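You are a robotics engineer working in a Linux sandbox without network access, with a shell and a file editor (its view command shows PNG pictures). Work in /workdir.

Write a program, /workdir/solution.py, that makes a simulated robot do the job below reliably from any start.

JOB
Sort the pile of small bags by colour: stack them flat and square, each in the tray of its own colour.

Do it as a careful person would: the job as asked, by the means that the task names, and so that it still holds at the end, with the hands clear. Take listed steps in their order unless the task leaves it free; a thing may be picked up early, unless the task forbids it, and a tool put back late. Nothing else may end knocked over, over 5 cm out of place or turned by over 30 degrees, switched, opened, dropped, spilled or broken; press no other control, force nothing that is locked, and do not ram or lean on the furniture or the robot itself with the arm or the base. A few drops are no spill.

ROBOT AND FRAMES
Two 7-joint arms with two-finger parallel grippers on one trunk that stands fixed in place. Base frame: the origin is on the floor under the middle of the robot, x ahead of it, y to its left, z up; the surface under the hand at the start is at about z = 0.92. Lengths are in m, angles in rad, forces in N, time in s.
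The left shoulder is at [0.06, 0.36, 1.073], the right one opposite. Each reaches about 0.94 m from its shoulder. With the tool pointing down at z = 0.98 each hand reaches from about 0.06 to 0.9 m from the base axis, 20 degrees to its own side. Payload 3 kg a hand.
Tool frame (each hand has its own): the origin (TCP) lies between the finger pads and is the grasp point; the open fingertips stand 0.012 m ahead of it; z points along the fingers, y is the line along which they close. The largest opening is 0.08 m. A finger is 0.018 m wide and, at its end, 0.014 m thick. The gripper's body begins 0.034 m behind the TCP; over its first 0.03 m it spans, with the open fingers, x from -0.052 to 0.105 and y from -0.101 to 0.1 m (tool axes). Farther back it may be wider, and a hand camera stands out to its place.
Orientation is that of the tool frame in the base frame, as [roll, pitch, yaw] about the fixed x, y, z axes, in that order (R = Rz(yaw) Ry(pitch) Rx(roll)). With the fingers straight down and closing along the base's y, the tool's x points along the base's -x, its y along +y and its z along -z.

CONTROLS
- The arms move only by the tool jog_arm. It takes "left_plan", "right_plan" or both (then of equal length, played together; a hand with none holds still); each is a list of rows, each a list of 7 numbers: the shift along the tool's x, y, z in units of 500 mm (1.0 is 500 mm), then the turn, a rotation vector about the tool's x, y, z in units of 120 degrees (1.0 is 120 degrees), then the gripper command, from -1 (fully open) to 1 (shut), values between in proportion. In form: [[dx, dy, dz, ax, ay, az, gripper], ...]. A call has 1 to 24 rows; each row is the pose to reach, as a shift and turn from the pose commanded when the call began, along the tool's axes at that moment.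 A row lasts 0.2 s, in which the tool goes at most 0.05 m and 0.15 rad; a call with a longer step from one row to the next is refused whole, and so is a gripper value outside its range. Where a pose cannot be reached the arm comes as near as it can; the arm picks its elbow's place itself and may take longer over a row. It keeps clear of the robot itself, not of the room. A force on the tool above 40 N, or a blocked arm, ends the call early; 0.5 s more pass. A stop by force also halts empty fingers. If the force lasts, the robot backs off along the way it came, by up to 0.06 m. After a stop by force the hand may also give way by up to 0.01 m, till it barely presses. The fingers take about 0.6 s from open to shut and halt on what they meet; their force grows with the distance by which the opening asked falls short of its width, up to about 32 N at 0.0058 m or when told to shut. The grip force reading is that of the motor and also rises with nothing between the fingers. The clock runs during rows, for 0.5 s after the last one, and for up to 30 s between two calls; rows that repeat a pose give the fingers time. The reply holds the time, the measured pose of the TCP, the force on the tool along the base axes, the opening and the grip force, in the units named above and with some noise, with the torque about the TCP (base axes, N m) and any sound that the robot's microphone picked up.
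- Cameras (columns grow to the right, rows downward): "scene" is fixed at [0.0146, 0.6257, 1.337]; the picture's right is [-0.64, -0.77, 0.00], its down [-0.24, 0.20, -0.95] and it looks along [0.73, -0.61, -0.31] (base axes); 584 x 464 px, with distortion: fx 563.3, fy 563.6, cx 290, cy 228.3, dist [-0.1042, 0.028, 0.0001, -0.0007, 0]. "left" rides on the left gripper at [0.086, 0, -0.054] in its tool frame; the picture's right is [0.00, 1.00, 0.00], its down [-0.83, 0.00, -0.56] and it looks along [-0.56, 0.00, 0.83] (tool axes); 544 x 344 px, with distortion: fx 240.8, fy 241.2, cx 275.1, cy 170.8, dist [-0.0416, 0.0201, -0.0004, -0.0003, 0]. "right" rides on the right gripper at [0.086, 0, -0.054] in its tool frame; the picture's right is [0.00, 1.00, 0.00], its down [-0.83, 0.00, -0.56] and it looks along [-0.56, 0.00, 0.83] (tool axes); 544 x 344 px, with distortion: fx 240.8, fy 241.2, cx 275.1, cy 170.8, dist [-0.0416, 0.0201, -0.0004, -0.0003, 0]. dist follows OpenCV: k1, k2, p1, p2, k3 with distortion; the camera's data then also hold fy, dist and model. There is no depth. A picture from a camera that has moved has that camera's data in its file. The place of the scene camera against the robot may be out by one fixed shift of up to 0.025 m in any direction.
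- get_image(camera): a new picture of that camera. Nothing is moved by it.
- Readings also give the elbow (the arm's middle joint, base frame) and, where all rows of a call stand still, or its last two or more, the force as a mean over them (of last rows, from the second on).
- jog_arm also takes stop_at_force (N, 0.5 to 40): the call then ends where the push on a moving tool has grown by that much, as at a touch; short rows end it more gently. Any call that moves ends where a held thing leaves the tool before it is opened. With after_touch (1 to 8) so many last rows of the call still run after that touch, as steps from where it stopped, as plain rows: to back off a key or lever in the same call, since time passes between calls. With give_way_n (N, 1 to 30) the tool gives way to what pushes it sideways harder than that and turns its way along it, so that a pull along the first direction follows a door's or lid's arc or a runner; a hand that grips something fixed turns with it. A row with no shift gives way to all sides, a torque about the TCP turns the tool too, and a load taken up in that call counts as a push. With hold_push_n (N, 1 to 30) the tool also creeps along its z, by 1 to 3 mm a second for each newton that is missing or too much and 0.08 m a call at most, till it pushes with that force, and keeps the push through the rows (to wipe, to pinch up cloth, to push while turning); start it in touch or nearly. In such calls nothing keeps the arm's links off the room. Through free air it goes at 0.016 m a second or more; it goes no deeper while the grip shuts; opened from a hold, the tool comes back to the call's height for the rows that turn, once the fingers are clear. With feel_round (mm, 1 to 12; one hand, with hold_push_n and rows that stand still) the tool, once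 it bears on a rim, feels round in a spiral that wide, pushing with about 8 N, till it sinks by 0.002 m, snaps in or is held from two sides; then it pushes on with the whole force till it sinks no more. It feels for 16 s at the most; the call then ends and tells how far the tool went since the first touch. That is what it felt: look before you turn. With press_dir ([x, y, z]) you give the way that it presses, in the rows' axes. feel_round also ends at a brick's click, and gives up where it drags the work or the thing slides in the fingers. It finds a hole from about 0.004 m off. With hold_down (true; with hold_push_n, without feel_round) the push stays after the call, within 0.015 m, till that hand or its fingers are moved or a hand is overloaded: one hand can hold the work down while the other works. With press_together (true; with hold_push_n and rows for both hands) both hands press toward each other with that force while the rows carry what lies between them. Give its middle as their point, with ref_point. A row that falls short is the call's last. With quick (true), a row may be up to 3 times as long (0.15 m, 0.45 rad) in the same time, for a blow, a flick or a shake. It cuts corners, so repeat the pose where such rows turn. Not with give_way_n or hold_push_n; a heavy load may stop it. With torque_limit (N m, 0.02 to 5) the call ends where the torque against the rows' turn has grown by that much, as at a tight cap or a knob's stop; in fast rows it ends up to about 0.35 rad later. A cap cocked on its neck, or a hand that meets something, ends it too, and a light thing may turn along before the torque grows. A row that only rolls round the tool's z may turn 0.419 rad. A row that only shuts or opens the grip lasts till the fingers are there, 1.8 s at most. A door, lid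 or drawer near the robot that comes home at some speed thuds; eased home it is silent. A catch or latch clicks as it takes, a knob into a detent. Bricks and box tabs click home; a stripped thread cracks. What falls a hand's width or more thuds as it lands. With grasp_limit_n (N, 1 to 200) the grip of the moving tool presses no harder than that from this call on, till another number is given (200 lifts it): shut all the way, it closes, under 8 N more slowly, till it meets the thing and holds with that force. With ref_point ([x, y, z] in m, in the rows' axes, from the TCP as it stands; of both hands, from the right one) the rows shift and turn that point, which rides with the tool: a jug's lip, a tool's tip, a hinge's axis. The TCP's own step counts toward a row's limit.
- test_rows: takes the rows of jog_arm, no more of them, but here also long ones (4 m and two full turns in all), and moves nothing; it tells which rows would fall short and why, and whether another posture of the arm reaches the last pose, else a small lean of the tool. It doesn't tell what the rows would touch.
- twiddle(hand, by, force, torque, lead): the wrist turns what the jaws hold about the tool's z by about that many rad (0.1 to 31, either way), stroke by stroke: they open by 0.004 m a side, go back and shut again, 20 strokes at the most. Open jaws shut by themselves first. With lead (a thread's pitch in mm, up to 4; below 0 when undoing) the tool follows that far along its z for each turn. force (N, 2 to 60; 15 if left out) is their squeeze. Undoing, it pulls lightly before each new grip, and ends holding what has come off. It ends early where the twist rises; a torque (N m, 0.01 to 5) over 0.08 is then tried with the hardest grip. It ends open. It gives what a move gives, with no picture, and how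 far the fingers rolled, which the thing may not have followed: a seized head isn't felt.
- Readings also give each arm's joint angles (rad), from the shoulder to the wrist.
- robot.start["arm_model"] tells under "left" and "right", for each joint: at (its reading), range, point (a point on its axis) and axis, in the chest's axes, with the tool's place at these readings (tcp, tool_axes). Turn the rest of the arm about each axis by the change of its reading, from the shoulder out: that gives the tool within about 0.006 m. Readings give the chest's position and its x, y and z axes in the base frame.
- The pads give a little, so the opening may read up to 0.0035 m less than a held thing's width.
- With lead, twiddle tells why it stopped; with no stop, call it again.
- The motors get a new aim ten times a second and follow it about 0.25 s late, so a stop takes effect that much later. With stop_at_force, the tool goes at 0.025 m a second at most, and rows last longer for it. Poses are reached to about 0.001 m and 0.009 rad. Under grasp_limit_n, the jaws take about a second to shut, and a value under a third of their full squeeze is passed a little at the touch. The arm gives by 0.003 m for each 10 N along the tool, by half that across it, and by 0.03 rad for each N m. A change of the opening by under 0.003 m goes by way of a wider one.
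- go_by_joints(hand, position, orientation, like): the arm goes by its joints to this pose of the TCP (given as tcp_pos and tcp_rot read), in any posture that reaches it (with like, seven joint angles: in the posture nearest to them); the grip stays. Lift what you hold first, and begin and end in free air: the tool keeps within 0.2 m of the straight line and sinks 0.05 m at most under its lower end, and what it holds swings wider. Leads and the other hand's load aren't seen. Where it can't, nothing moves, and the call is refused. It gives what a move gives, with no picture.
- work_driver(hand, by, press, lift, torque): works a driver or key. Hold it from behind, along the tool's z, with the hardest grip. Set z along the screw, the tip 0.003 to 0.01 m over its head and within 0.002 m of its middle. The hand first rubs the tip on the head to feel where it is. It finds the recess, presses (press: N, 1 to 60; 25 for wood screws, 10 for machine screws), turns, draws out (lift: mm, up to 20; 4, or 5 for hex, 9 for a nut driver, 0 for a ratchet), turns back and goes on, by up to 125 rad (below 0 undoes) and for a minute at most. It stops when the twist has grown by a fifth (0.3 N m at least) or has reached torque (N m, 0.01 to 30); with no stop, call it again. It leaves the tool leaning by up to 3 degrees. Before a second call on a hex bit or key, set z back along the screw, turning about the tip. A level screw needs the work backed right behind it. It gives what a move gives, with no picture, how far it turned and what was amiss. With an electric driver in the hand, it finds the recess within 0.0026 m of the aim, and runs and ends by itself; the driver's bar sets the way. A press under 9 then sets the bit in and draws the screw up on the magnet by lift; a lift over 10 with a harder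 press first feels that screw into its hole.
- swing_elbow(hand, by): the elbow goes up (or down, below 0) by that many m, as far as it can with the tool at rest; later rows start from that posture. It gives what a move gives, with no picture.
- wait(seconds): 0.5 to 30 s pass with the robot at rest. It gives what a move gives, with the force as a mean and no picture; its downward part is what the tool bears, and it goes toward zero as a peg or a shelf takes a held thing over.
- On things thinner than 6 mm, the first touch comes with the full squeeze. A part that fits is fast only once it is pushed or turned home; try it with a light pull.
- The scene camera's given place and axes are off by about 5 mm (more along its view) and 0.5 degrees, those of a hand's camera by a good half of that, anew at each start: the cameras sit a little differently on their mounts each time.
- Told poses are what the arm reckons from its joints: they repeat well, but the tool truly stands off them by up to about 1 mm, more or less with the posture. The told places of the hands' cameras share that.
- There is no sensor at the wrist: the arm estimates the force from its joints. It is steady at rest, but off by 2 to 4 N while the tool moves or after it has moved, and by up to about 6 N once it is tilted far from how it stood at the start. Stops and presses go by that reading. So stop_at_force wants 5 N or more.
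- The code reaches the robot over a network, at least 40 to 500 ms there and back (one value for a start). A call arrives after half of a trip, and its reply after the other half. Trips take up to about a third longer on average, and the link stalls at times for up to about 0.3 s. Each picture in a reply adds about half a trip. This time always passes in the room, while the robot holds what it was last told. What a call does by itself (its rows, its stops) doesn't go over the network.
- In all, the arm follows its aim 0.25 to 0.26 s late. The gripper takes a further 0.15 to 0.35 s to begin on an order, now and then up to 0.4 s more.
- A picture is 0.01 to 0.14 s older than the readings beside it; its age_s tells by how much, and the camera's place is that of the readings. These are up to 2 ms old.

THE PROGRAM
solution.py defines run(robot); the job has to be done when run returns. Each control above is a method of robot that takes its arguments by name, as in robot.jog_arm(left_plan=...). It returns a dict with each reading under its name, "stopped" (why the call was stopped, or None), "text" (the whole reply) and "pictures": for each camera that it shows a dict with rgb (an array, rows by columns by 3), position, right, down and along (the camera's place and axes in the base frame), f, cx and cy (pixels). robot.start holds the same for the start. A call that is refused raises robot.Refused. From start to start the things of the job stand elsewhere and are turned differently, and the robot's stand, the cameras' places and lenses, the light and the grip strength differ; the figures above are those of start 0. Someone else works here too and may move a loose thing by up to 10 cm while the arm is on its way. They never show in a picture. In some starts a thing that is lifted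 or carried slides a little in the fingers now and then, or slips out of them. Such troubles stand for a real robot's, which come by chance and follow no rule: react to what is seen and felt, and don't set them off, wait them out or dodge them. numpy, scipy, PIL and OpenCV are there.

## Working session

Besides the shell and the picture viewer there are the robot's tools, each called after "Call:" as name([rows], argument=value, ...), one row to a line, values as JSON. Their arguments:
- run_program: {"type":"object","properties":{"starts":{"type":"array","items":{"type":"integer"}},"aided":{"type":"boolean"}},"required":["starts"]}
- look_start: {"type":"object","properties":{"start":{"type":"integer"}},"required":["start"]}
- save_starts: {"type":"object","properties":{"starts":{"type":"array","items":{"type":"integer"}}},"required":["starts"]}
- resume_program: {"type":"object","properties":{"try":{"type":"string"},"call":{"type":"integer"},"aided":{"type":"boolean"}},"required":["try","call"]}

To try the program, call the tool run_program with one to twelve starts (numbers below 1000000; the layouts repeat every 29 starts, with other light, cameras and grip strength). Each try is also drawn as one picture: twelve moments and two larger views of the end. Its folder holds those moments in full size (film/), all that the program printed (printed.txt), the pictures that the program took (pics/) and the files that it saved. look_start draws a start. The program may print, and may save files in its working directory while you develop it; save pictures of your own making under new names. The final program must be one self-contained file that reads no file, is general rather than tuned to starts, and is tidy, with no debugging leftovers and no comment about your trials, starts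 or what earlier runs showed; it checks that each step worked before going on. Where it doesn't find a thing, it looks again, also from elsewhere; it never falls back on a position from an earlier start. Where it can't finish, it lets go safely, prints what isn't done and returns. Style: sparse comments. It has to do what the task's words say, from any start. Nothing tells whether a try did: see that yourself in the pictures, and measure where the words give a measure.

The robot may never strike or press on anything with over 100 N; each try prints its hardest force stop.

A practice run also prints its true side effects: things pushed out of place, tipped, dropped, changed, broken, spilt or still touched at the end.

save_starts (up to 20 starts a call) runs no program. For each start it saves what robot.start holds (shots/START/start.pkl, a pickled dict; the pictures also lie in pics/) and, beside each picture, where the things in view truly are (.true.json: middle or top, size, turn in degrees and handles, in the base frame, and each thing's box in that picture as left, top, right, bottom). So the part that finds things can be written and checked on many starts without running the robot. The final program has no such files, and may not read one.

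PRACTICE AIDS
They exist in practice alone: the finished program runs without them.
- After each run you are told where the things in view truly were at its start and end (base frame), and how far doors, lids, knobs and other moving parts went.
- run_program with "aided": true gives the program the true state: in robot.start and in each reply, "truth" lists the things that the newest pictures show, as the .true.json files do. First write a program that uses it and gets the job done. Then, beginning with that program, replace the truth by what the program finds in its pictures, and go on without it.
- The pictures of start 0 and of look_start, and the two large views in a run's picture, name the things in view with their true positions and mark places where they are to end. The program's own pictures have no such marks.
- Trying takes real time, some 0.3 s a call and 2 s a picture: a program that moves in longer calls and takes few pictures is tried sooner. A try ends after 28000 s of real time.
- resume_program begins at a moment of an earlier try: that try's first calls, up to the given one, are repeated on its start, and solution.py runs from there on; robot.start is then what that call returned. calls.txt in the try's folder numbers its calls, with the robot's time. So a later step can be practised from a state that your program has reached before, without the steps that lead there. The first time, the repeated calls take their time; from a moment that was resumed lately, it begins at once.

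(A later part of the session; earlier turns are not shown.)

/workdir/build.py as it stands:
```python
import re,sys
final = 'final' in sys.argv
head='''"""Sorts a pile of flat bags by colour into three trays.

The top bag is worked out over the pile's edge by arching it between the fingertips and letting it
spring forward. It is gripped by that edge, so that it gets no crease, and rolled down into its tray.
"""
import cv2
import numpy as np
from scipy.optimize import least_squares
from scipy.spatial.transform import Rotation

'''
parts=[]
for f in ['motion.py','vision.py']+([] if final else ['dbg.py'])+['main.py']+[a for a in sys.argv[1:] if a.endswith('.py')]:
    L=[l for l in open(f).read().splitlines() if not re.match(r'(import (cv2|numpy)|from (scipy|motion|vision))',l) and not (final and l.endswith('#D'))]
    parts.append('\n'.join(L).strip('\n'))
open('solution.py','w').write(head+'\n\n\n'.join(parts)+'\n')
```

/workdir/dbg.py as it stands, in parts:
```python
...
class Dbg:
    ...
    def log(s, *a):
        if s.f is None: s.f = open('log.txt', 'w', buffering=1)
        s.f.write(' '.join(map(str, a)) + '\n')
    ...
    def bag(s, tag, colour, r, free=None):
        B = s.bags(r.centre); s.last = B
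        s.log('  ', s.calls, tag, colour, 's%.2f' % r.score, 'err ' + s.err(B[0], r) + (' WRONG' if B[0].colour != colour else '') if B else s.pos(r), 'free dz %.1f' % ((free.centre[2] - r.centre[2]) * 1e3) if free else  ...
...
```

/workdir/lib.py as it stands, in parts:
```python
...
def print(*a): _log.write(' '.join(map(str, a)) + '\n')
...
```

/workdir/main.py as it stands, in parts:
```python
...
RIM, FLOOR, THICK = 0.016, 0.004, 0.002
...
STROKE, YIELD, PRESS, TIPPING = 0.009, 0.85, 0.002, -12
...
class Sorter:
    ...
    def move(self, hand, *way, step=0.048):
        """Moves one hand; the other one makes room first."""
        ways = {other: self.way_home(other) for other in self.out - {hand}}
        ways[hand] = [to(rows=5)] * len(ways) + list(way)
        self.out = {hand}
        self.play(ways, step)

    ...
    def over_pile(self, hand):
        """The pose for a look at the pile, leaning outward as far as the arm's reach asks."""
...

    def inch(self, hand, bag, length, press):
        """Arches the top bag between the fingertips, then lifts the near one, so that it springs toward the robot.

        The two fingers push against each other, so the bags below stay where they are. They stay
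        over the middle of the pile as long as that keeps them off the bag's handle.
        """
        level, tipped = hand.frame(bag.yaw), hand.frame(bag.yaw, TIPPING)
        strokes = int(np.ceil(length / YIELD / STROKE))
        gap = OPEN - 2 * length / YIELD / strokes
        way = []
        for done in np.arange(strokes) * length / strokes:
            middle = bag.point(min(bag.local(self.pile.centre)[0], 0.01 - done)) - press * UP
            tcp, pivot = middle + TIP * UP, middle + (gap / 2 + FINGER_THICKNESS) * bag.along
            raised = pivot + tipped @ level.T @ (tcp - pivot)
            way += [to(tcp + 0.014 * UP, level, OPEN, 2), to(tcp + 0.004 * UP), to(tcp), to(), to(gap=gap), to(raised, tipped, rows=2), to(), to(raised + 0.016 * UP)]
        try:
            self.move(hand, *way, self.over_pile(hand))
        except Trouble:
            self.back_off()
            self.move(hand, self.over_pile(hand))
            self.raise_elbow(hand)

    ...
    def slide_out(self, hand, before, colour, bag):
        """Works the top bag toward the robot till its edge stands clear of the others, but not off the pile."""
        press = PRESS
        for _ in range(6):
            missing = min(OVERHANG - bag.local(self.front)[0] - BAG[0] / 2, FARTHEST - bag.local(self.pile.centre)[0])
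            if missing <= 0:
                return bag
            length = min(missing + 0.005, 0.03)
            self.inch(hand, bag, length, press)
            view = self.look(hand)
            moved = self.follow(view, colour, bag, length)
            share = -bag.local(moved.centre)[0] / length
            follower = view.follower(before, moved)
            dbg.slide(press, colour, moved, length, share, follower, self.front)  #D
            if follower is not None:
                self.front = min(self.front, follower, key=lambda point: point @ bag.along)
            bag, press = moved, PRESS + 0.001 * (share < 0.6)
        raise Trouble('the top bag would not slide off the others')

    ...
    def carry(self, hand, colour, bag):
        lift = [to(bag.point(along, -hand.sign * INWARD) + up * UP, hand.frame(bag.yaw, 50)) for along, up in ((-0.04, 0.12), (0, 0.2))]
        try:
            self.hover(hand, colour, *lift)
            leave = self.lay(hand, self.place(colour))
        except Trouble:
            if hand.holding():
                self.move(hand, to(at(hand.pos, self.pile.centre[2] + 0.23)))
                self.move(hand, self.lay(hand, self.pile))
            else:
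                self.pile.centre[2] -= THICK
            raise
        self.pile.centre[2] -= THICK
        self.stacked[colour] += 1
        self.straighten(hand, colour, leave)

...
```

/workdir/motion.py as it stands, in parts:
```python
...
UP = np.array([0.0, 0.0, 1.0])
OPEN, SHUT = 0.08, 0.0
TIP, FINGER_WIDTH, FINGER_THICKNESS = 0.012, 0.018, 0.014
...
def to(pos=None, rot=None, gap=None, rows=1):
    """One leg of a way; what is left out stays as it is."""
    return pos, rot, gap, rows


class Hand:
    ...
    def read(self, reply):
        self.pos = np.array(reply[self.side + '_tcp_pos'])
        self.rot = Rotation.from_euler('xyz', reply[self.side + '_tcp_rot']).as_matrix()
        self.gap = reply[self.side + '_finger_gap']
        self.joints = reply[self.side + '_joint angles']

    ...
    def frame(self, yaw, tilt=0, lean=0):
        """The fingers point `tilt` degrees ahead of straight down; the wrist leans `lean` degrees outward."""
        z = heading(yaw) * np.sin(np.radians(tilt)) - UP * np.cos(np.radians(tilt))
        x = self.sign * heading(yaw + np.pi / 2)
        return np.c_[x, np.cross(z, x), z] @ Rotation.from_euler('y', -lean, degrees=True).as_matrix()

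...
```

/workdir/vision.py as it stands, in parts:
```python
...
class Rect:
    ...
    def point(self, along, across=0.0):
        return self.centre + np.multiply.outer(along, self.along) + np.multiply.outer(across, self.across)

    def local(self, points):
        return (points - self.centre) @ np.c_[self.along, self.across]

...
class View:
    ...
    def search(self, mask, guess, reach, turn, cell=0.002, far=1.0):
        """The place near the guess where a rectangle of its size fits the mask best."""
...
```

Call:
run_program(starts=[211,207], aided=true)

```text
start 211: the program ran to its end; ended at 937 s after 328 calls; force stops 1, the hardest at 40 N; side effects: none; picture: runs/025_start211/film.png
truly, at the start (base frame, m): small blue bag middle [0.528, 0.062, 0.951], its own corners [[0.43, 0.152, 0.95], [0.409, 0.004, 0.95], [0.607, -0.025, 0.95], [0.628, 0.124, 0.95]], 100% lying open; small blue bag middle [0.529, 0.072, 0.957], its own corners [[0.432, 0.164, 0.957], [0.409, 0.016, 0.956], [0.606, -0.016, 0.956], [0.63, 0.132, 0.956]], 100% lying open; small blue bag middle [0.526, 0.06, 0.959], its own corners [[0.436, 0.157, 0.959], [0.402, 0.011, 0.958], [0.597, -0.034, 0.958], [0.631, 0.113, 0.958]], 100% lying open; small blue bag middle [0.529, 0.061, 0.967], its own corners [[0.437, 0.157, 0.967], [0.406, 0.01, 0.966], [0.602, -0.031, 0.966], [0.633, 0.115, 0.966]], 100% lying open; small red bag middle [0.527, 0.076, 0.953], its own corners [[0.425, 0.16, 0.952], [0.412, 0.01, 0.952], [0.611, -0.007, 0.952], [0.624, 0.142, 0.952]], 100% lying open; small red bag middle [0.531, 0.071, 0.961], its own corners [[0.435, 0.163, 0.961], [0.411, 0.014, 0.96], [0.608, -0.017, 0.96], [0.632, 0.131, 0.96]], 100% lying open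; small red bag middle [0.53, 0.074, 0.965], its own corners [[0.435, 0.165, 0.964], [0.41, 0.017, 0.965], [0.607, -0.015, 0.964], [0.632, 0.133, 0.964]], 100% lying open; small red bag middle [0.526, 0.06, 0.971], its own corners [[0.437, 0.159, 0.971], [0.402, 0.013, 0.971], [0.597, -0.034, 0.97], [0.631, 0.112, 0.97]], 100% lying open; small green bag middle [0.525, 0.064, 0.955], its own corners [[0.422, 0.147, 0.954], [0.41, -0.002, 0.954], [0.609, -0.019, 0.954], [0.622, 0.131, 0.954]], 100% lying open; small green bag middle [0.528, 0.06, 0.963], its own corners [[0.425, 0.143, 0.963], [0.413, -0.006, 0.962], [0.613, -0.022, 0.962], [0.624, 0.128, 0.962]], 100% lying open; small green bag middle [0.532, 0.07, 0.969], its own corners [[0.443, 0.168, 0.969], [0.409, 0.022, 0.969], [0.604, -0.023, 0.968], [0.637, 0.123, 0.968]], 100% lying open; blue tray middle [0.827, 0.026, 0.928], turned -90.0 degrees; red tray middle [0.827, -0.161, 0.928], turned -90.0 degrees; green tray middle [0.827, 0.213, 0.928], turned -90.0 degrees; flask cup middle [0.7, -0.33, 1.152], turned -70.0 degrees; vacuum flask middle [0.7, -0.33, 1.046], turned -70.0 degrees
truly, at the end (base frame, m): small blue bag middle [0.62, -0.021, 0.936], its own corners [[0.513, 0.051, 0.965], [0.51, -0.093, 0.923], [0.71, -0.094, 0.921], [0.708, 0.056, 0.929]], 100% lying open; small blue bag middle [0.835, 0.026, 0.929], its own corners [[0.725, 0.101, 0.929], [0.725, -0.049, 0.929], [0.925, -0.049, 0.929], [0.925, 0.101, 0.929]], 100% lying open; small blue bag middle [0.836, 0.026, 0.927], its own corners [[0.727, 0.101, 0.927], [0.727, -0.049, 0.927], [0.927, -0.049, 0.927], [0.927, 0.101, 0.927]], 100% lying open; small blue bag middle [0.835, 0.026, 0.925], its own corners [[0.726, 0.101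, 0.925], [0.725, -0.049, 0.925], [0.925, -0.05, 0.925], [0.926, 0.1, 0.925]], 100% lying open; small red bag middle [0.837, -0.163, 0.931], its own corners [[0.728, -0.087, 0.931], [0.727, -0.237, 0.931], [0.926, -0.239, 0.931], [0.928, -0.089, 0.931]], 100% lying open; small red bag middle [0.837, -0.161, 0.929], its own corners [[0.728, -0.085, 0.929], [0.727, -0.235, 0.929], [0.927, -0.237, 0.929], [0.928, -0.087, 0.929]], 100% lying open; small red bag middle [0.84, -0.16, 0.927], its own corners [[0.73, -0.086, 0.927], [0.731, -0.236, 0.927], [0.931, -0.234, 0.927], [0.93, -0.084, 0.927]], 100% lying open; small red bag middle [0.839, -0.162, 0.925], its own corners [[0.73, -0.085, 0.925], [0.728, -0.235, 0.925], [0.928, -0.238, 0.925], [0.93, -0.088, 0.925]], 100% lying open; small green bag middle [0.835, 0.214, 0.929], its own corners [[0.725, 0.288, 0.929], [0.726, 0.138, 0.929], [0.926, 0.14, 0.929], [0.925, 0.29, 0.929]], 100% lying open; small green bag middle [0.836, 0.211, 0.927], its own corners [[0.727, 0.287, 0.927], [0.727, 0.137, 0.927], [0.927, 0.136, 0.927], [0.927, 0.286, 0.927]], 100% lying open; blue tray middle [0.827, 0.026, 0.928], turned -90.0 degrees; red tray middle [0.827, -0.161, 0.928], turned -90.0 degrees; green tray middle [0.827, 0.213, 0.928], turned -90.0 degrees; flask cup middle [0.7, -0.33, 1.152], turned -70.0 degrees; red memory card middle [0.564, 0.405, 0.944], turned -90.0 degrees; grey lid middle [0.56, 0.495, 0.931], turned -90.0 degrees
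truly, parts that move: stationery drawer slides from 0 (shut) to 250 (open) mm: 0 at the start, 0 to 0 on the way, 0 at the end
Not done: the pile is not sorted, as the top bag was lost from sight

start 207: the program ran to its end; ended at 463 s after 188 calls; force stops 0; side effects: none; picture: runs/025_start207/film.png
truly, at the start (base frame, m): small blue bag middle [0.549, 0.032, 0.951], its own corners [[0.43, 0.091, 0.95], [0.451, -0.057, 0.95], [0.649, -0.031, 0.95], [0.629, 0.118, 0.95]], 100% lying open; small blue bag middle [0.547, 0.041, 0.957], its own corners [[0.429, 0.103, 0.957], [0.447, -0.046, 0.956], [0.646, -0.022, 0.956], [0.628, 0.127, 0.956]], 100% lying open; small blue bag middle [0.547, 0.029, 0.959], its own corners [[0.434, 0.098, 0.959], [0.442, -0.052, 0.958], [0.642, -0.041, 0.958], [0.634, 0.108, 0.958]], 100% lying open; small blue bag middle [0.55, 0.03, 0.967], its own corners [[0.435, 0.097, 0.967], [0.446, -0.052, 0.966], [0.645, -0.038, 0.966], [0.635, 0.111, 0.966]], 100% lying open; small red bag middle [0.545, 0.044, 0.953], its own corners [[0.423, 0.097, 0.952], [0.451, -0.05, 0.952], [0.648, -0.012, 0.952], [0.619, 0.135, 0.952]], 100% lying open; small red bag middle [0.549, 0.041, 0.961], its own corners [[0.432, 0.102, 0.961], [0.449, -0.046, 0.96], [0.648, -0.023, 0.96], [0.63, 0.126, 0.96]], 100% lying open; small red bag middle [0.548, 0.043, 0.965], its own corners [[0.431, 0.105, 0.964], [0.448, -0.044, 0.965], [0.647, -0.021, 0.964], [0.629, 0.128, 0.964]], 100% lying open; small red bag middle [0.547, 0.029, 0.971], its own corners [[0.435, 0.099, 0.971], [0.441, -0.05, 0.971], [0.641, -0.042, 0.97], [0.635, 0.108, 0.97]], 100% lying open; small green bag middle [0.546, 0.032, 0.955], its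 own corners [[0.424, 0.084, 0.954], [0.453, -0.063, 0.954], [0.649, -0.024, 0.954], [0.62, 0.123, 0.954]], 100% lying open; small green bag middle [0.55, 0.03, 0.963], its own corners [[0.427, 0.081, 0.963], [0.457, -0.066, 0.962], [0.653, -0.026, 0.962], [0.623, 0.121, 0.962]], 100% lying open; small green bag middle [0.551, 0.04, 0.969], its own corners [[0.438, 0.11, 0.969], [0.445, -0.04, 0.969], [0.645, -0.03, 0.968], [0.637, 0.12, 0.968]], 100% lying open; blue tray middle [0.827, -0.074, 0.928], turned -90.0 degrees; red tray middle [0.827, -0.261, 0.928], turned -90.0 degrees; green tray middle [0.827, 0.113, 0.928], turned -90.0 degrees; flask cup middle [0.7, -0.43, 1.152], turned -70.0 degrees; vacuum flask middle [0.7, -0.43, 1.046], turned -70.0 degrees
truly, at the end (base frame, m): small blue bag middle [0.586, 0.031, 0.949], its own corners [[0.47, 0.095, 0.951], [0.484, -0.055, 0.95], [0.683, -0.035, 0.943], [0.668, 0.114, 0.943]], 100% lying open; small blue bag middle [0.501, 0.035, 0.951], its own corners [[0.388, 0.096, 0.923], [0.408, -0.052, 0.923], [0.599, -0.028, 0.958], [0.58, 0.121, 0.958]], 100% lying open; small blue bag middle [0.445, 0.03, 0.948], its own corners [[0.339, 0.105, 0.921], [0.339, -0.045, 0.921], [0.533, -0.045, 0.97], [0.531, 0.105, 0.973]], 100% lying open; small blue bag middle [0.836, -0.073, 0.925], its own corners [[0.726, 0.001, 0.925], [0.726, -0.149, 0.925], [0.926, -0.148, 0.925], [0.926, 0.002, 0.925]], 100% lying open; small red bag middle [0.584, 0.043, 0.951], its own corners [[0.464, 0.101, 0.953], [0.487, -0.047, 0.953], [0.684, -0.017, 0.945], [0.662, 0.131, 0.946]], 100% lying open; small red bag middle [0.836, -0.261, 0.929], its own corners [[0.727, -0.185, 0.929], [0.727, -0.335, 0.929], [0.927, -0.336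, 0.929], [0.927, -0.186, 0.929]], 100% lying open; small red bag middle [0.837, -0.261, 0.927], its own corners [[0.727, -0.188, 0.927], [0.729, -0.337, 0.927], [0.929, -0.335, 0.927], [0.927, -0.185, 0.927]], 100% lying open; small red bag middle [0.837, -0.261, 0.925], its own corners [[0.727, -0.185, 0.925], [0.727, -0.335, 0.925], [0.927, -0.336, 0.925], [0.927, -0.186, 0.925]], 100% lying open; small green bag middle [0.588, 0.031, 0.953], its own corners [[0.468, 0.088, 0.954], [0.491, -0.06, 0.954], [0.688, -0.029, 0.947], [0.665, 0.119, 0.948]], 100% lying open; small green bag middle [0.84, 0.112, 0.927], its own corners [[0.731, 0.189, 0.927], [0.73, 0.039, 0.927], [0.93, 0.036, 0.927], [0.931, 0.186, 0.927]], 100% lying open; small green bag middle [0.835, 0.114, 0.925], its own corners [[0.727, 0.19, 0.925], [0.725, 0.04, 0.925], [0.925, 0.038, 0.925], [0.927, 0.187, 0.925]], 100% lying open; blue tray middle [0.827, -0.074, 0.928], turned -90.0 degrees; red tray middle [0.827, -0.261, 0.928], turned -90.0 degrees; green tray middle [0.827, 0.113, 0.928], turned -90.0 degrees; flask cup middle [0.7, -0.43, 1.152], turned -70.0 degrees; grey lid middle [0.56, 0.395, 0.931], turned -90.0 degrees
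truly, parts that move: stationery drawer slides from 0 (shut) to 250 (open) mm: 0 at the start, 0 to 0 on the way, 0 at the end
Not done: the pile is not sorted, as the top bag could not be gripped
```

```bash
cd /workdir && for d in runs/025_*; do echo $d; awk '/INJECT/{n=9} n>0||/TROUBLE|FINAL|left over|MOVED|SHORT/{print; n--}' $d/log.txt | sed -E "s/ top 0\.9/ t/g; s/ open 1.00//g; s/free dz.*//; s/, 'droop.*//" | cut -c1-130; done
```

```text
runs/025_start207
!! INJECT miss
   gap 0.0
TROUBLE the top bag could not be gripped
   35 top red s0.98 err [0.6 1.7 -2.1] 0.0 
== red right slider right t 63.2
   38 slide press 2.0 len 16 share 1.09 s0.73 follower None over 27 ('true 46', [-17, 0, 0, 0, 0], '[0.6 1.2 -1.2] 0.2'
   gap 0.0018
   41 hover gap 0.0018 red s0.32 err [1.7 0.1 0.0] -0.1 
   45 inspect red s0.92 err [0.4 1.5 -2.6] -0.1 
!! INJECT tray
   57 hover gap 0.0018 green s0.27 err [46.9 -54.4 -2.1] 11.7 
   59 hover gap 0.0018 green s0.15 err [0.6 0.8 0.0] -0.4 
   61 hover gap 0.0018 green s0.33 err [2.8 1.3 -0.6] -0.0 
   65 inspect green s0.97 err [1.2 0.3 -2.6] -0.1 
   65 stack [0, -4, -4, 1] TRUE g [-1.0 0.8 -10.2] -0.7 t25
!! INJECT pile
   67 top blue s0.60 err [-0.1 0.6 -2.1] 0.2 
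   69 top blue s1.00 err [0.2 0.1 -2.1] 0.1 
   71 top blue s0.90 err [-0.3 0.4 -2.1] -0.3 
== blue right slider right t 141.8
   74 slide press 2.0 len 27 share 0.67 s0.91 follower None over 17 ('true 15', [-18, 0, 1, 0, 0], '[-0.3 1.3 -2.1] -0.1'
   76 slide press 2.0 len 9 share 0.96 s0.93 follower None over 26 ('true 24', [-28, 0, 0, 0, 0], '[0.7 1.1 -2.2] -0.1'
   gap 0.0018
   79 hover gap 0.0018 blue s0.32 err [1.4 0.7 0.0] -0.0 
!! INJECT double
   gap 0.0047
TROUBLE the top bag could not be gripped
   91 top red s0.71 err [-0.6 0.9 -1.2] -0.2 
== red right slider right t 194.8
   94 slide press 2.0 len 30 share 0.93 s1.00 follower None over 12 ('true 12', [-28, 1, 0, 1, 1], '[-0.2 1.3 -2.4] -0.0'
   96 slide press 2.0 len 14 share 1.00 s0.98 follower None over 26 ('true 27', [-44, 1, 1, 1, 1], '[0.7 0.9 -2.5] -0.0'
   gap 0.0018
   99 hover gap 0.0018 red s0.33 err [1.7 0.7 0.0] -0.1 
!! INJECT tray2
   118 hover gap 0.0018 green s0.37 err [2.9 0.1 -1.6] 0.0 
   120 hover gap 0.0018 green s0.35 err [3.1 1.5 -1.2] 0.2 
   124 inspect green s0.97 err [1.3 0.4 -2.4] -0.0 
   124 stack [1, 1, -2, 1] TRUE g [3.5 -0.5 -8.2] -0.9 t27 | g [-1.0 0.8 -10.2] -0.7 t25
   127 top red s0.71 err [0.7 1.0 -1.3] 0.2 
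   129 top red s0.70 err [0.1 1.3 -1.3] -0.2 
== red right slider right t 293.1
   132 slide press 2.0 len 30 share 0.85 s1.00 follower None over 7 ('true 11', [-25, 3, 3, 3, 3], '[-0.4 1.6 -2.5] -0.3'
!! INJECT drop
TROUBLE a bag slipped out
   157 top blue s0.40 err [-38.6 1.4 -1.1] -0.0 
== blue right slider right t 377.5
   160 slide press 2.0 len 30 share 0.43 s0.37 follower None over -37 ('true -95', [-33, 0, 1, 1, -116], '[-18.9 2.0 -2.0] 0.0'
   163 slide press 3.0 len 30 share 0.38 s0.53 follower None over -26 ('true -72', [-62, 5, 5, 5, -2], '[-0.6 1.2 0.0] 0.4'
   166 slide press 3.0 len 25 share 0.99 s0.42 follower -29 over -1 ('true -139', [9, -72, 9, 130, -10], '[-85.4 19.3 2.1] -1.5'
   gap 0.0
TROUBLE the top bag could not be gripped
TROUBLE the top bag could not be gripped
TROUBLE the top bag could not be gripped
TROUBLE the top bag could not be gripped
FINAL red r [0.0 0.5 -6.2] -0.3 t29 | r [1.0 -0.3 -8.2] 0.7 t27 | r [0.0 0.5 -10.2] -0.3 t25
FINAL green g [3.5 -0.5 -8.2] -0.9 t27 | g [-1.0 0.8 -10.2] -0.7 t25
FINAL blue b [-1.0 0.5 -10.2] 0.3 t25
runs/025_start211
!! INJECT miss
   gap 0.0
TROUBLE the top bag could not be gripped
   36 top red s0.99 err [0.8 1.0 -2.1] -0.2 
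== red right slider right t 64.9
   39 slide press 2.0 len 16 share 0.84 s0.82 follower None over 23 ('true 41', [-15, 0, 0, 0, 0], '[1.9 0.9 -2.1] -0.2'
   gap 0.002
   42 hover gap 0.0020 red s0.33 err [1.5 0.3 -1.2] -0.4 
   46 inspect red s0.82 err [0.4 0.0 -2.3] -0.3 
!! INJECT tray
   58 hover gap 0.0018 green s0.18 err [1.6 -2.4 -1.3] -0.3 
   60 hover gap 0.0018 green s0.32 err [1.4 2.0 -0.9] -0.6 
   64 inspect green s0.91 err [0.4 0.6 -2.3] -0.6 
   64 stack [-2, -2, 2, -4] TRUE g [1.5 -4.0 -10.2] 0.6 t25
!! INJECT pile
   67 top blue s0.62 err [0.4 1.3 -2.0] -0.4 
   69 top blue s1.00 err [-0.6 0.4 -1.9] -0.5 
== blue left slider left t 144.0
   72 slide press 2.0 len 27 share 0.94 s0.99 follower None over 25 ('true 22', [-26, 0, 0, 0, 0], '[-0.1 0.9 -2.1] -0.7'
   gap 0.0018
   75 hover gap 0.0018 blue s0.32 err [1.3 1.6 -0.5] -0.7 
   79 inspect blue s1.00 err [0.0 0.3 -1.4] -0.5 
   79 stack [2, -3, 0, 0] TRUE b [-1.5 -0.5 -10.2] -0.3 t25
!! INJECT double
   gap 0.005
TROUBLE the top bag could not be gripped
   90 top red s0.98 err [-0.9 0.2 -2.2] -0.4 
== red right slider right t 200.9
   93 slide press 2.0 len 30 share 0.78 s1.00 follower None over 12 ('true 9', [-24, 1, 1, 1, 1], '[0.2 0.7 -2.1] -0.3'
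   95 slide press 2.0 len 14 share 0.76 s0.99 follower None over 23 ('true 20', [-35, 2, 1, 1, 1], '[0.4 0.6 -2.2] -0.4'
   gap 0.002
   98 hover gap 0.0020 red s0.36 err [1.3 -0.3 -0.0] -0.3 
!! INJECT tray2
   117 hover gap 0.0018 green s0.42 err [0.7 0.3 -2.4] -0.7 
   119 hover gap 0.0018 green s0.35 err [1.5 2.2 -1.2] -0.6 
   123 inspect green s0.90 err [0.5 1.0 -2.6] -0.6 
   123 stack [-1, -2, 0, -2] TRUE g [0.0 -1.5 -8.2] -0.3 t27 | g [1.5 -4.0 -10.2] 0.6 t25
   125 top red s0.73 err [-2.0 0.1 -2.2] -0.4 
   127 top red s0.72 err [0.2 0.6 -2.1] -0.5 
== red right slider right t 299.4
   130 slide press 2.0 len 30 share 0.64 s0.99 follower None over 1 ('true 7', [-19, 5, 5, 4, 5], '[-0.2 0.5 -2.3] -0.3'
!! INJECT drop
TROUBLE a bag slipped out
   157 top blue s0.50 err [-1.3 -1.7 -4.0] -0.8 
== blue left slider left t 393.9
   160 slide press 2.0 len 26 share 0.86 s0.54 follower None over 22 ('true 42', [-24, 2, 3, 3, 3], '[0.7 -0.6 -2.9] -0.9'
   gap 0.0018
   163 hover gap 0.0018 blue s0.30 err [1.4 2.3 0.3] -0.8 
   167 inspect blue s1.00 err [0.5 1.3 -1.6] -0.5 
   167 stack [2, -1, -1, 0] TRUE b [0.0 0.0 -8.2] 0.0 t27 | b [-1.5 -0.5 -10.2] -0.3 t25
!! SHORT 241 stopped in row 12 (left hand): the force on the tool passed its limit at 40 N (the readings are from after the stop);
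TROUBLE the top bag would not slide off the others
TROUBLE the top bag would not slide off the others
TROUBLE the top bag would not slide off the others
TROUBLE the top bag would not slide off the others
TROUBLE the top bag was lost from sight
FINAL red r [0.3 -2.0 -4.2] -0.6 t31 | r [0.5 0.0 -6.2] -0.6 t29 | r [3.5 1.0 -8.2] 0.6 t27 | r [2.0 -0.5 -10.2] -0.9 t25
FINAL green g [-1.5 1.0 -6.2] 0.6 t29 | g [0.0 -1.5 -8.2] -0.3 t27 | g [1.5 -4.0 -10.2] 0.6 t25
FINAL blue b [-2.0 0.0 -6.2] 0.0 t29 | b [0.0 0.0 -8.2] 0.0 t27 | b [-1.5 -0.5 -10.2] -0.3 t25
```

```bash
cd /workdir && awk '/^ *167 stack/{p=1} p' runs/025_start211/log.txt | grep -vE "hover|inspect|stack|FINAL" | sed -E "s/free dz/fz/; s/follower None//" | cut -c1-150 | head -42
```

```text
   170 top blue s0.80 err [-1.1 0.3 -3.1] -0.4 fz -0.7
== blue left slider left t 430.0
   173 slide press 2.0 len 30 share 0.95 s0.78  over 13 ('true 22', [-29, 7, 6, 6], '[-0.5 0.0 -3.8] -0.5', 'droop -1 top 1')
   175 slide press 2.0 len 13 share 1.02 s0.83  over 26 ('true 38', [-43, 8, 8, 8], '[0.5 0.7 -3.6] -0.5', 'droop 2 top 0')
   gap 0.0018
   185 top green s0.71 err [-0.0 -0.2 -3.0] -0.3 fz -3.2
== green left slider left t 473.5
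   188 slide press 2.0 len 30 share 0.70 s1.00  over 11 ('true 29', [-20, 11, 11], '[-0.7 -0.3 -4.1] -0.4', 'droop -1 top 3')
   190 slide press 2.0 len 15 share 0.80 s0.99  over 23 ('true 44', [-33, 14, 13], '[0.1 -0.1 -4.1] -0.7', 'droop 2 top 2')
   gap 0.0018
   200 top red s0.57 err [0.5 0.1 0.1] -0.1 fz 2.1
   202 top red s0.49 err [0.7 0.3 0.1] -0.2 fz 2.6
   204 top red s0.47 err [0.1 0.9 0.1] -0.4 fz 3.2
== red right slider right t 522.5
   207 slide press 2.0 len 30 share 0.18 s0.52 follower 20 over -15 ('true 15', [-6, 10], '[0.4 0.8 -0.8] -0.7', 'droop -15 top 17')
   210 slide press 3.0 len 30 share 0.37 s0.61  over -4 ('true 41', [-16, 25], '[-0.0 0.7 -1.8] -0.6', 'droop -7 top 11')
   213 slide press 3.0 len 30 share 0.90 s0.90  over 23 ('true 73', [-43, 27], '[0.3 1.4 -3.8] -0.1', 'droop 3 top 1')
   gap 0.002
   222 top blue s0.49 err [1.3 -0.3 5.1] -0.9 fz 4.9
   224 top blue s0.47 err [1.9 -1.1 5.1] -0.7 fz 1.6
== blue left slider left t 586.2
   227 slide press 2.0 len 30 share -0.62 s0.32  over -69 ('true 1000', [21], '[-0.4 1.1 7.1] 2.8', 'droop -32 top 33')
!! OFF 228 left [-0.2  0.6  2.9] [0.101, 0.293, 0.473, 2.011, -0.166, 0.874, -0.859]
   230 slide press 3.0 len 30 share -0.06 s0.39  over -71 ('true 1000', [21], '[1.3 -1.2 7.2] -0.6', 'droop -32 top 33')
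!! OFF 231 left [0.4 0.8 2.6] [0.082, 0.297, 0.494, 2.007, -0.178, 0.885, -0.909]
   233 slide press 3.0 len 30 share -0.01 s0.39  over -71 ('true 1000', [21], '[1.5 -1.6 7.2] -0.6', 'droop -32 top 33')
!! OFF 234 left [-0.3  0.4  3. ] [0.042, 0.302, 0.539, 2.012, -0.199, 0.878, -0.894]
   236 slide press 3.0 len 30 share 0.00 s0.40  over -71 ('true 1000', [21], '[1.5 -1.4 7.2] -0.6', 'droop -32 top 33')
!! OFF 237 left [ 0.4 -1.2  2.6] [0.035, 0.309, 0.548, 2.005, -0.201, 0.887, -0.892]
   239 slide press 3.0 len 30 share 0.02 s0.39  over -70 ('true 1000', [21], '[0.9 -1.2 7.2] -0.6', 'droop -32 top 33')
!! OFF 240 left [ 0.7 -1.   2.7] [-0.009, 0.316, 0.593, 2.005, -0.225, 0.887, -0.88]
!! SHORT 241 stopped in row 12 (left hand): the force on the tool passed its limit at 40 N (the readings are from after the stop); the commanded pose 
!! OFF 241 left [  37.5  -50.7 -124.1] [-0.003, 0.318, 0.588, 2.002, -0.222, 0.894, -0.876]
   246 slide press 3.0 len 30 share -0.02 s0.39  over -71 ('true 1000', [21], '[1.7 -0.8 7.2] -0.4', 'droop -31 top 33')
TROUBLE the top bag would not slide off the others
   250 top blue s0.39 err [1.5 -0.8 7.1] -0.4 fz 3.5
   252 top blue s0.42 err [0.7 0.6 7.1] -0.1 fz 3.8
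== blue left slider left t 669.5
   255 slide press 2.0 len 30 share 0.01 s0.41  over -50 ('true 1000', [0], '[0.8 0.4 7.1] -0.3', 'droop -32 top 33')
!! OFF 256 left [ 0.4 -0.8  2.7] [0.077, 0.408, 0.487, 1.855, -0.227, 0.937, -0.915]
   258 slide press 3.0 len 30 share -0.00 s0.41  over -50 ('true 1000', [0], '[0.5 0.6 7.1] -0.2', 'droop -32 top 33')
!! OFF 259 left [ 1.  -0.5  3.2] [0.052, 0.417, 0.52, 1.85, -0.251, 0.939, -0.897]
```

```bash
cd /workdir && cat > a10.py <<'E'
import re,os,numpy as np,ast
R=[]
for run in [r for r in sorted(os.listdir('runs')) if re.match('(018|022|023|024|025_start211)',r)]:
    k=0;side=None
    for l in open(f'runs/{run}/log.txt'):
        if l.startswith('=='): side=l.split()[4]; first=True
        if ' hover ' in l and side: k+=1; side=None
        m=re.search(r"slide press (\S+) len (\S+) share (\S+).*'true (\S+)', (\[.*?\]), '\[\S+ \S+ (\S+)\]",l)
        if m and side:
            sh=ast.literal_eval(m[5])
            if float(m[2])>=15 and len(sh)>1 and (first or float(m[1])>2.5) and abs(float(m[6]))<6:
                R.append((11-k,float(m[1])-float(m[6]),float(m[3]),sh[1] if first else np.nan,side=='left'))
            first=False
R=np.array(R,float)
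print('rows: bags left; cols: effective press;  n share drift')
E=[1,2.5,3.25,4,4.75,5.5,7]
print('      ',*['%4.1f-%4.1f     '%p for p in zip(E,E[1:])])
for lo,hi in ((10,11),(8,9),(6,7),(4,5),(2,3)):
    print('%2d-%2d '%(lo,hi),*['%2d %.2f %4.1f   '%(m.sum(),R[m,2].mean(),np.nanmean(R[m,3])) if (m:=(R[:,0]>=lo)&(R[:,0]<=hi)&(R[:,1]>=a)&(R[:,1]<b)).any() else ' '*15 for a,b in zip(E,E[1:])])
m=R[:,0]<=5
for s in (0,1): print(s,np.nanmean(R[m&(R[:,4]==s),3]),np.nanstd(R[m&(R[:,4]==s),3]))
E
python3 a10.py 2>/dev/null
```

```text
rows: bags left; cols: effective press;  n share drift
        1.0- 2.5       2.5- 3.2       3.2- 4.0       4.0- 4.8       4.8- 5.5       5.5- 7.0     
10-11   1 0.32  1.0     3 0.62  1.5    12 0.60  0.4    16 0.84  0.2    12 0.88  0.1     3 0.76  0.7   
 8- 9   2 0.70  0.0     2 0.69  0.0    12 0.69  0.4    18 0.81  0.2    11 0.93  0.1     2 0.78  0.5   
 6- 7   1 0.74 -1.0     1 0.64  2.0     7 0.87  0.9    18 0.87  1.3    12 0.89  0.5     4 0.74  1.0   
 4- 5   2 0.78  0.5     3 0.85  2.0    12 0.82  3.0    12 0.86  1.7     9 0.86  1.1     1 0.95  7.0   
 2- 3   1 1.01  5.0     2 0.56  6.0     7 0.98  4.9    15 0.99  3.1    10 0.85  1.4     6 0.88  4.2   
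0 2.0 3.95343263881271
1 2.5636363636363635 2.3101643889845223
```

```bash
cd /workdir && python3 - <<'E'
s=open('main.py').read()
old=s[s.index('    def inch(self'):s.index('        try:\n            self.move(hand, *way, self.over_pile(hand))')]
new='''    def inch(self, hand, bag, length, press):
        """Arches the top bag between the fingertips, then lifts the near one, so that it springs toward the robot.

        The two fingers push against each other, so the bags below hardly move. They stay over
        the box that bears the pile, and off the bag's handle.
        """
        level, tipped = hand.frame(bag.yaw), hand.frame(bag.yaw, TIPPING)
        strokes = int(np.ceil(length / YIELD / STROKE))
        gap = OPEN - 2 * length / YIELD / strokes
        borne = min(bag.local(self.pile.centre)[0], bag.local(self.front)[0] + 0.095)
        way = []
        for done in np.arange(strokes) * length / strokes:
            middle = bag.point(min(borne, 0.01 - done)) - press * UP
            tcp, pivot = middle + TIP * UP, middle + (gap / 2 + FINGER_THICKNESS) * bag.along
            raised = pivot + tipped @ level.T @ (tcp - pivot)
            way += [to(tcp + 0.014 * UP, level, OPEN, 2), to(tcp + 0.004 * UP), to(tcp), to(),
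                    to(gap=gap), to(raised, tipped, rows=2), to(), to(raised + 0.016 * UP)]
'''
s=s.replace(old,new)
s=s.replace('''            if follower is not None:
                self.front =''','''            if share < 0.1 and press > PRESS:
                break
            if follower is not None:
                self.front =''')
s=s.replace('''            else:
                self.pile.centre[2] -= THICK
            raise
''','''            raise
''')
open('main.py','w').write(s)
E
python3 build.py && python3 -c "import solution" && cp main.py main_v26.py
```

```text
(no output)
```

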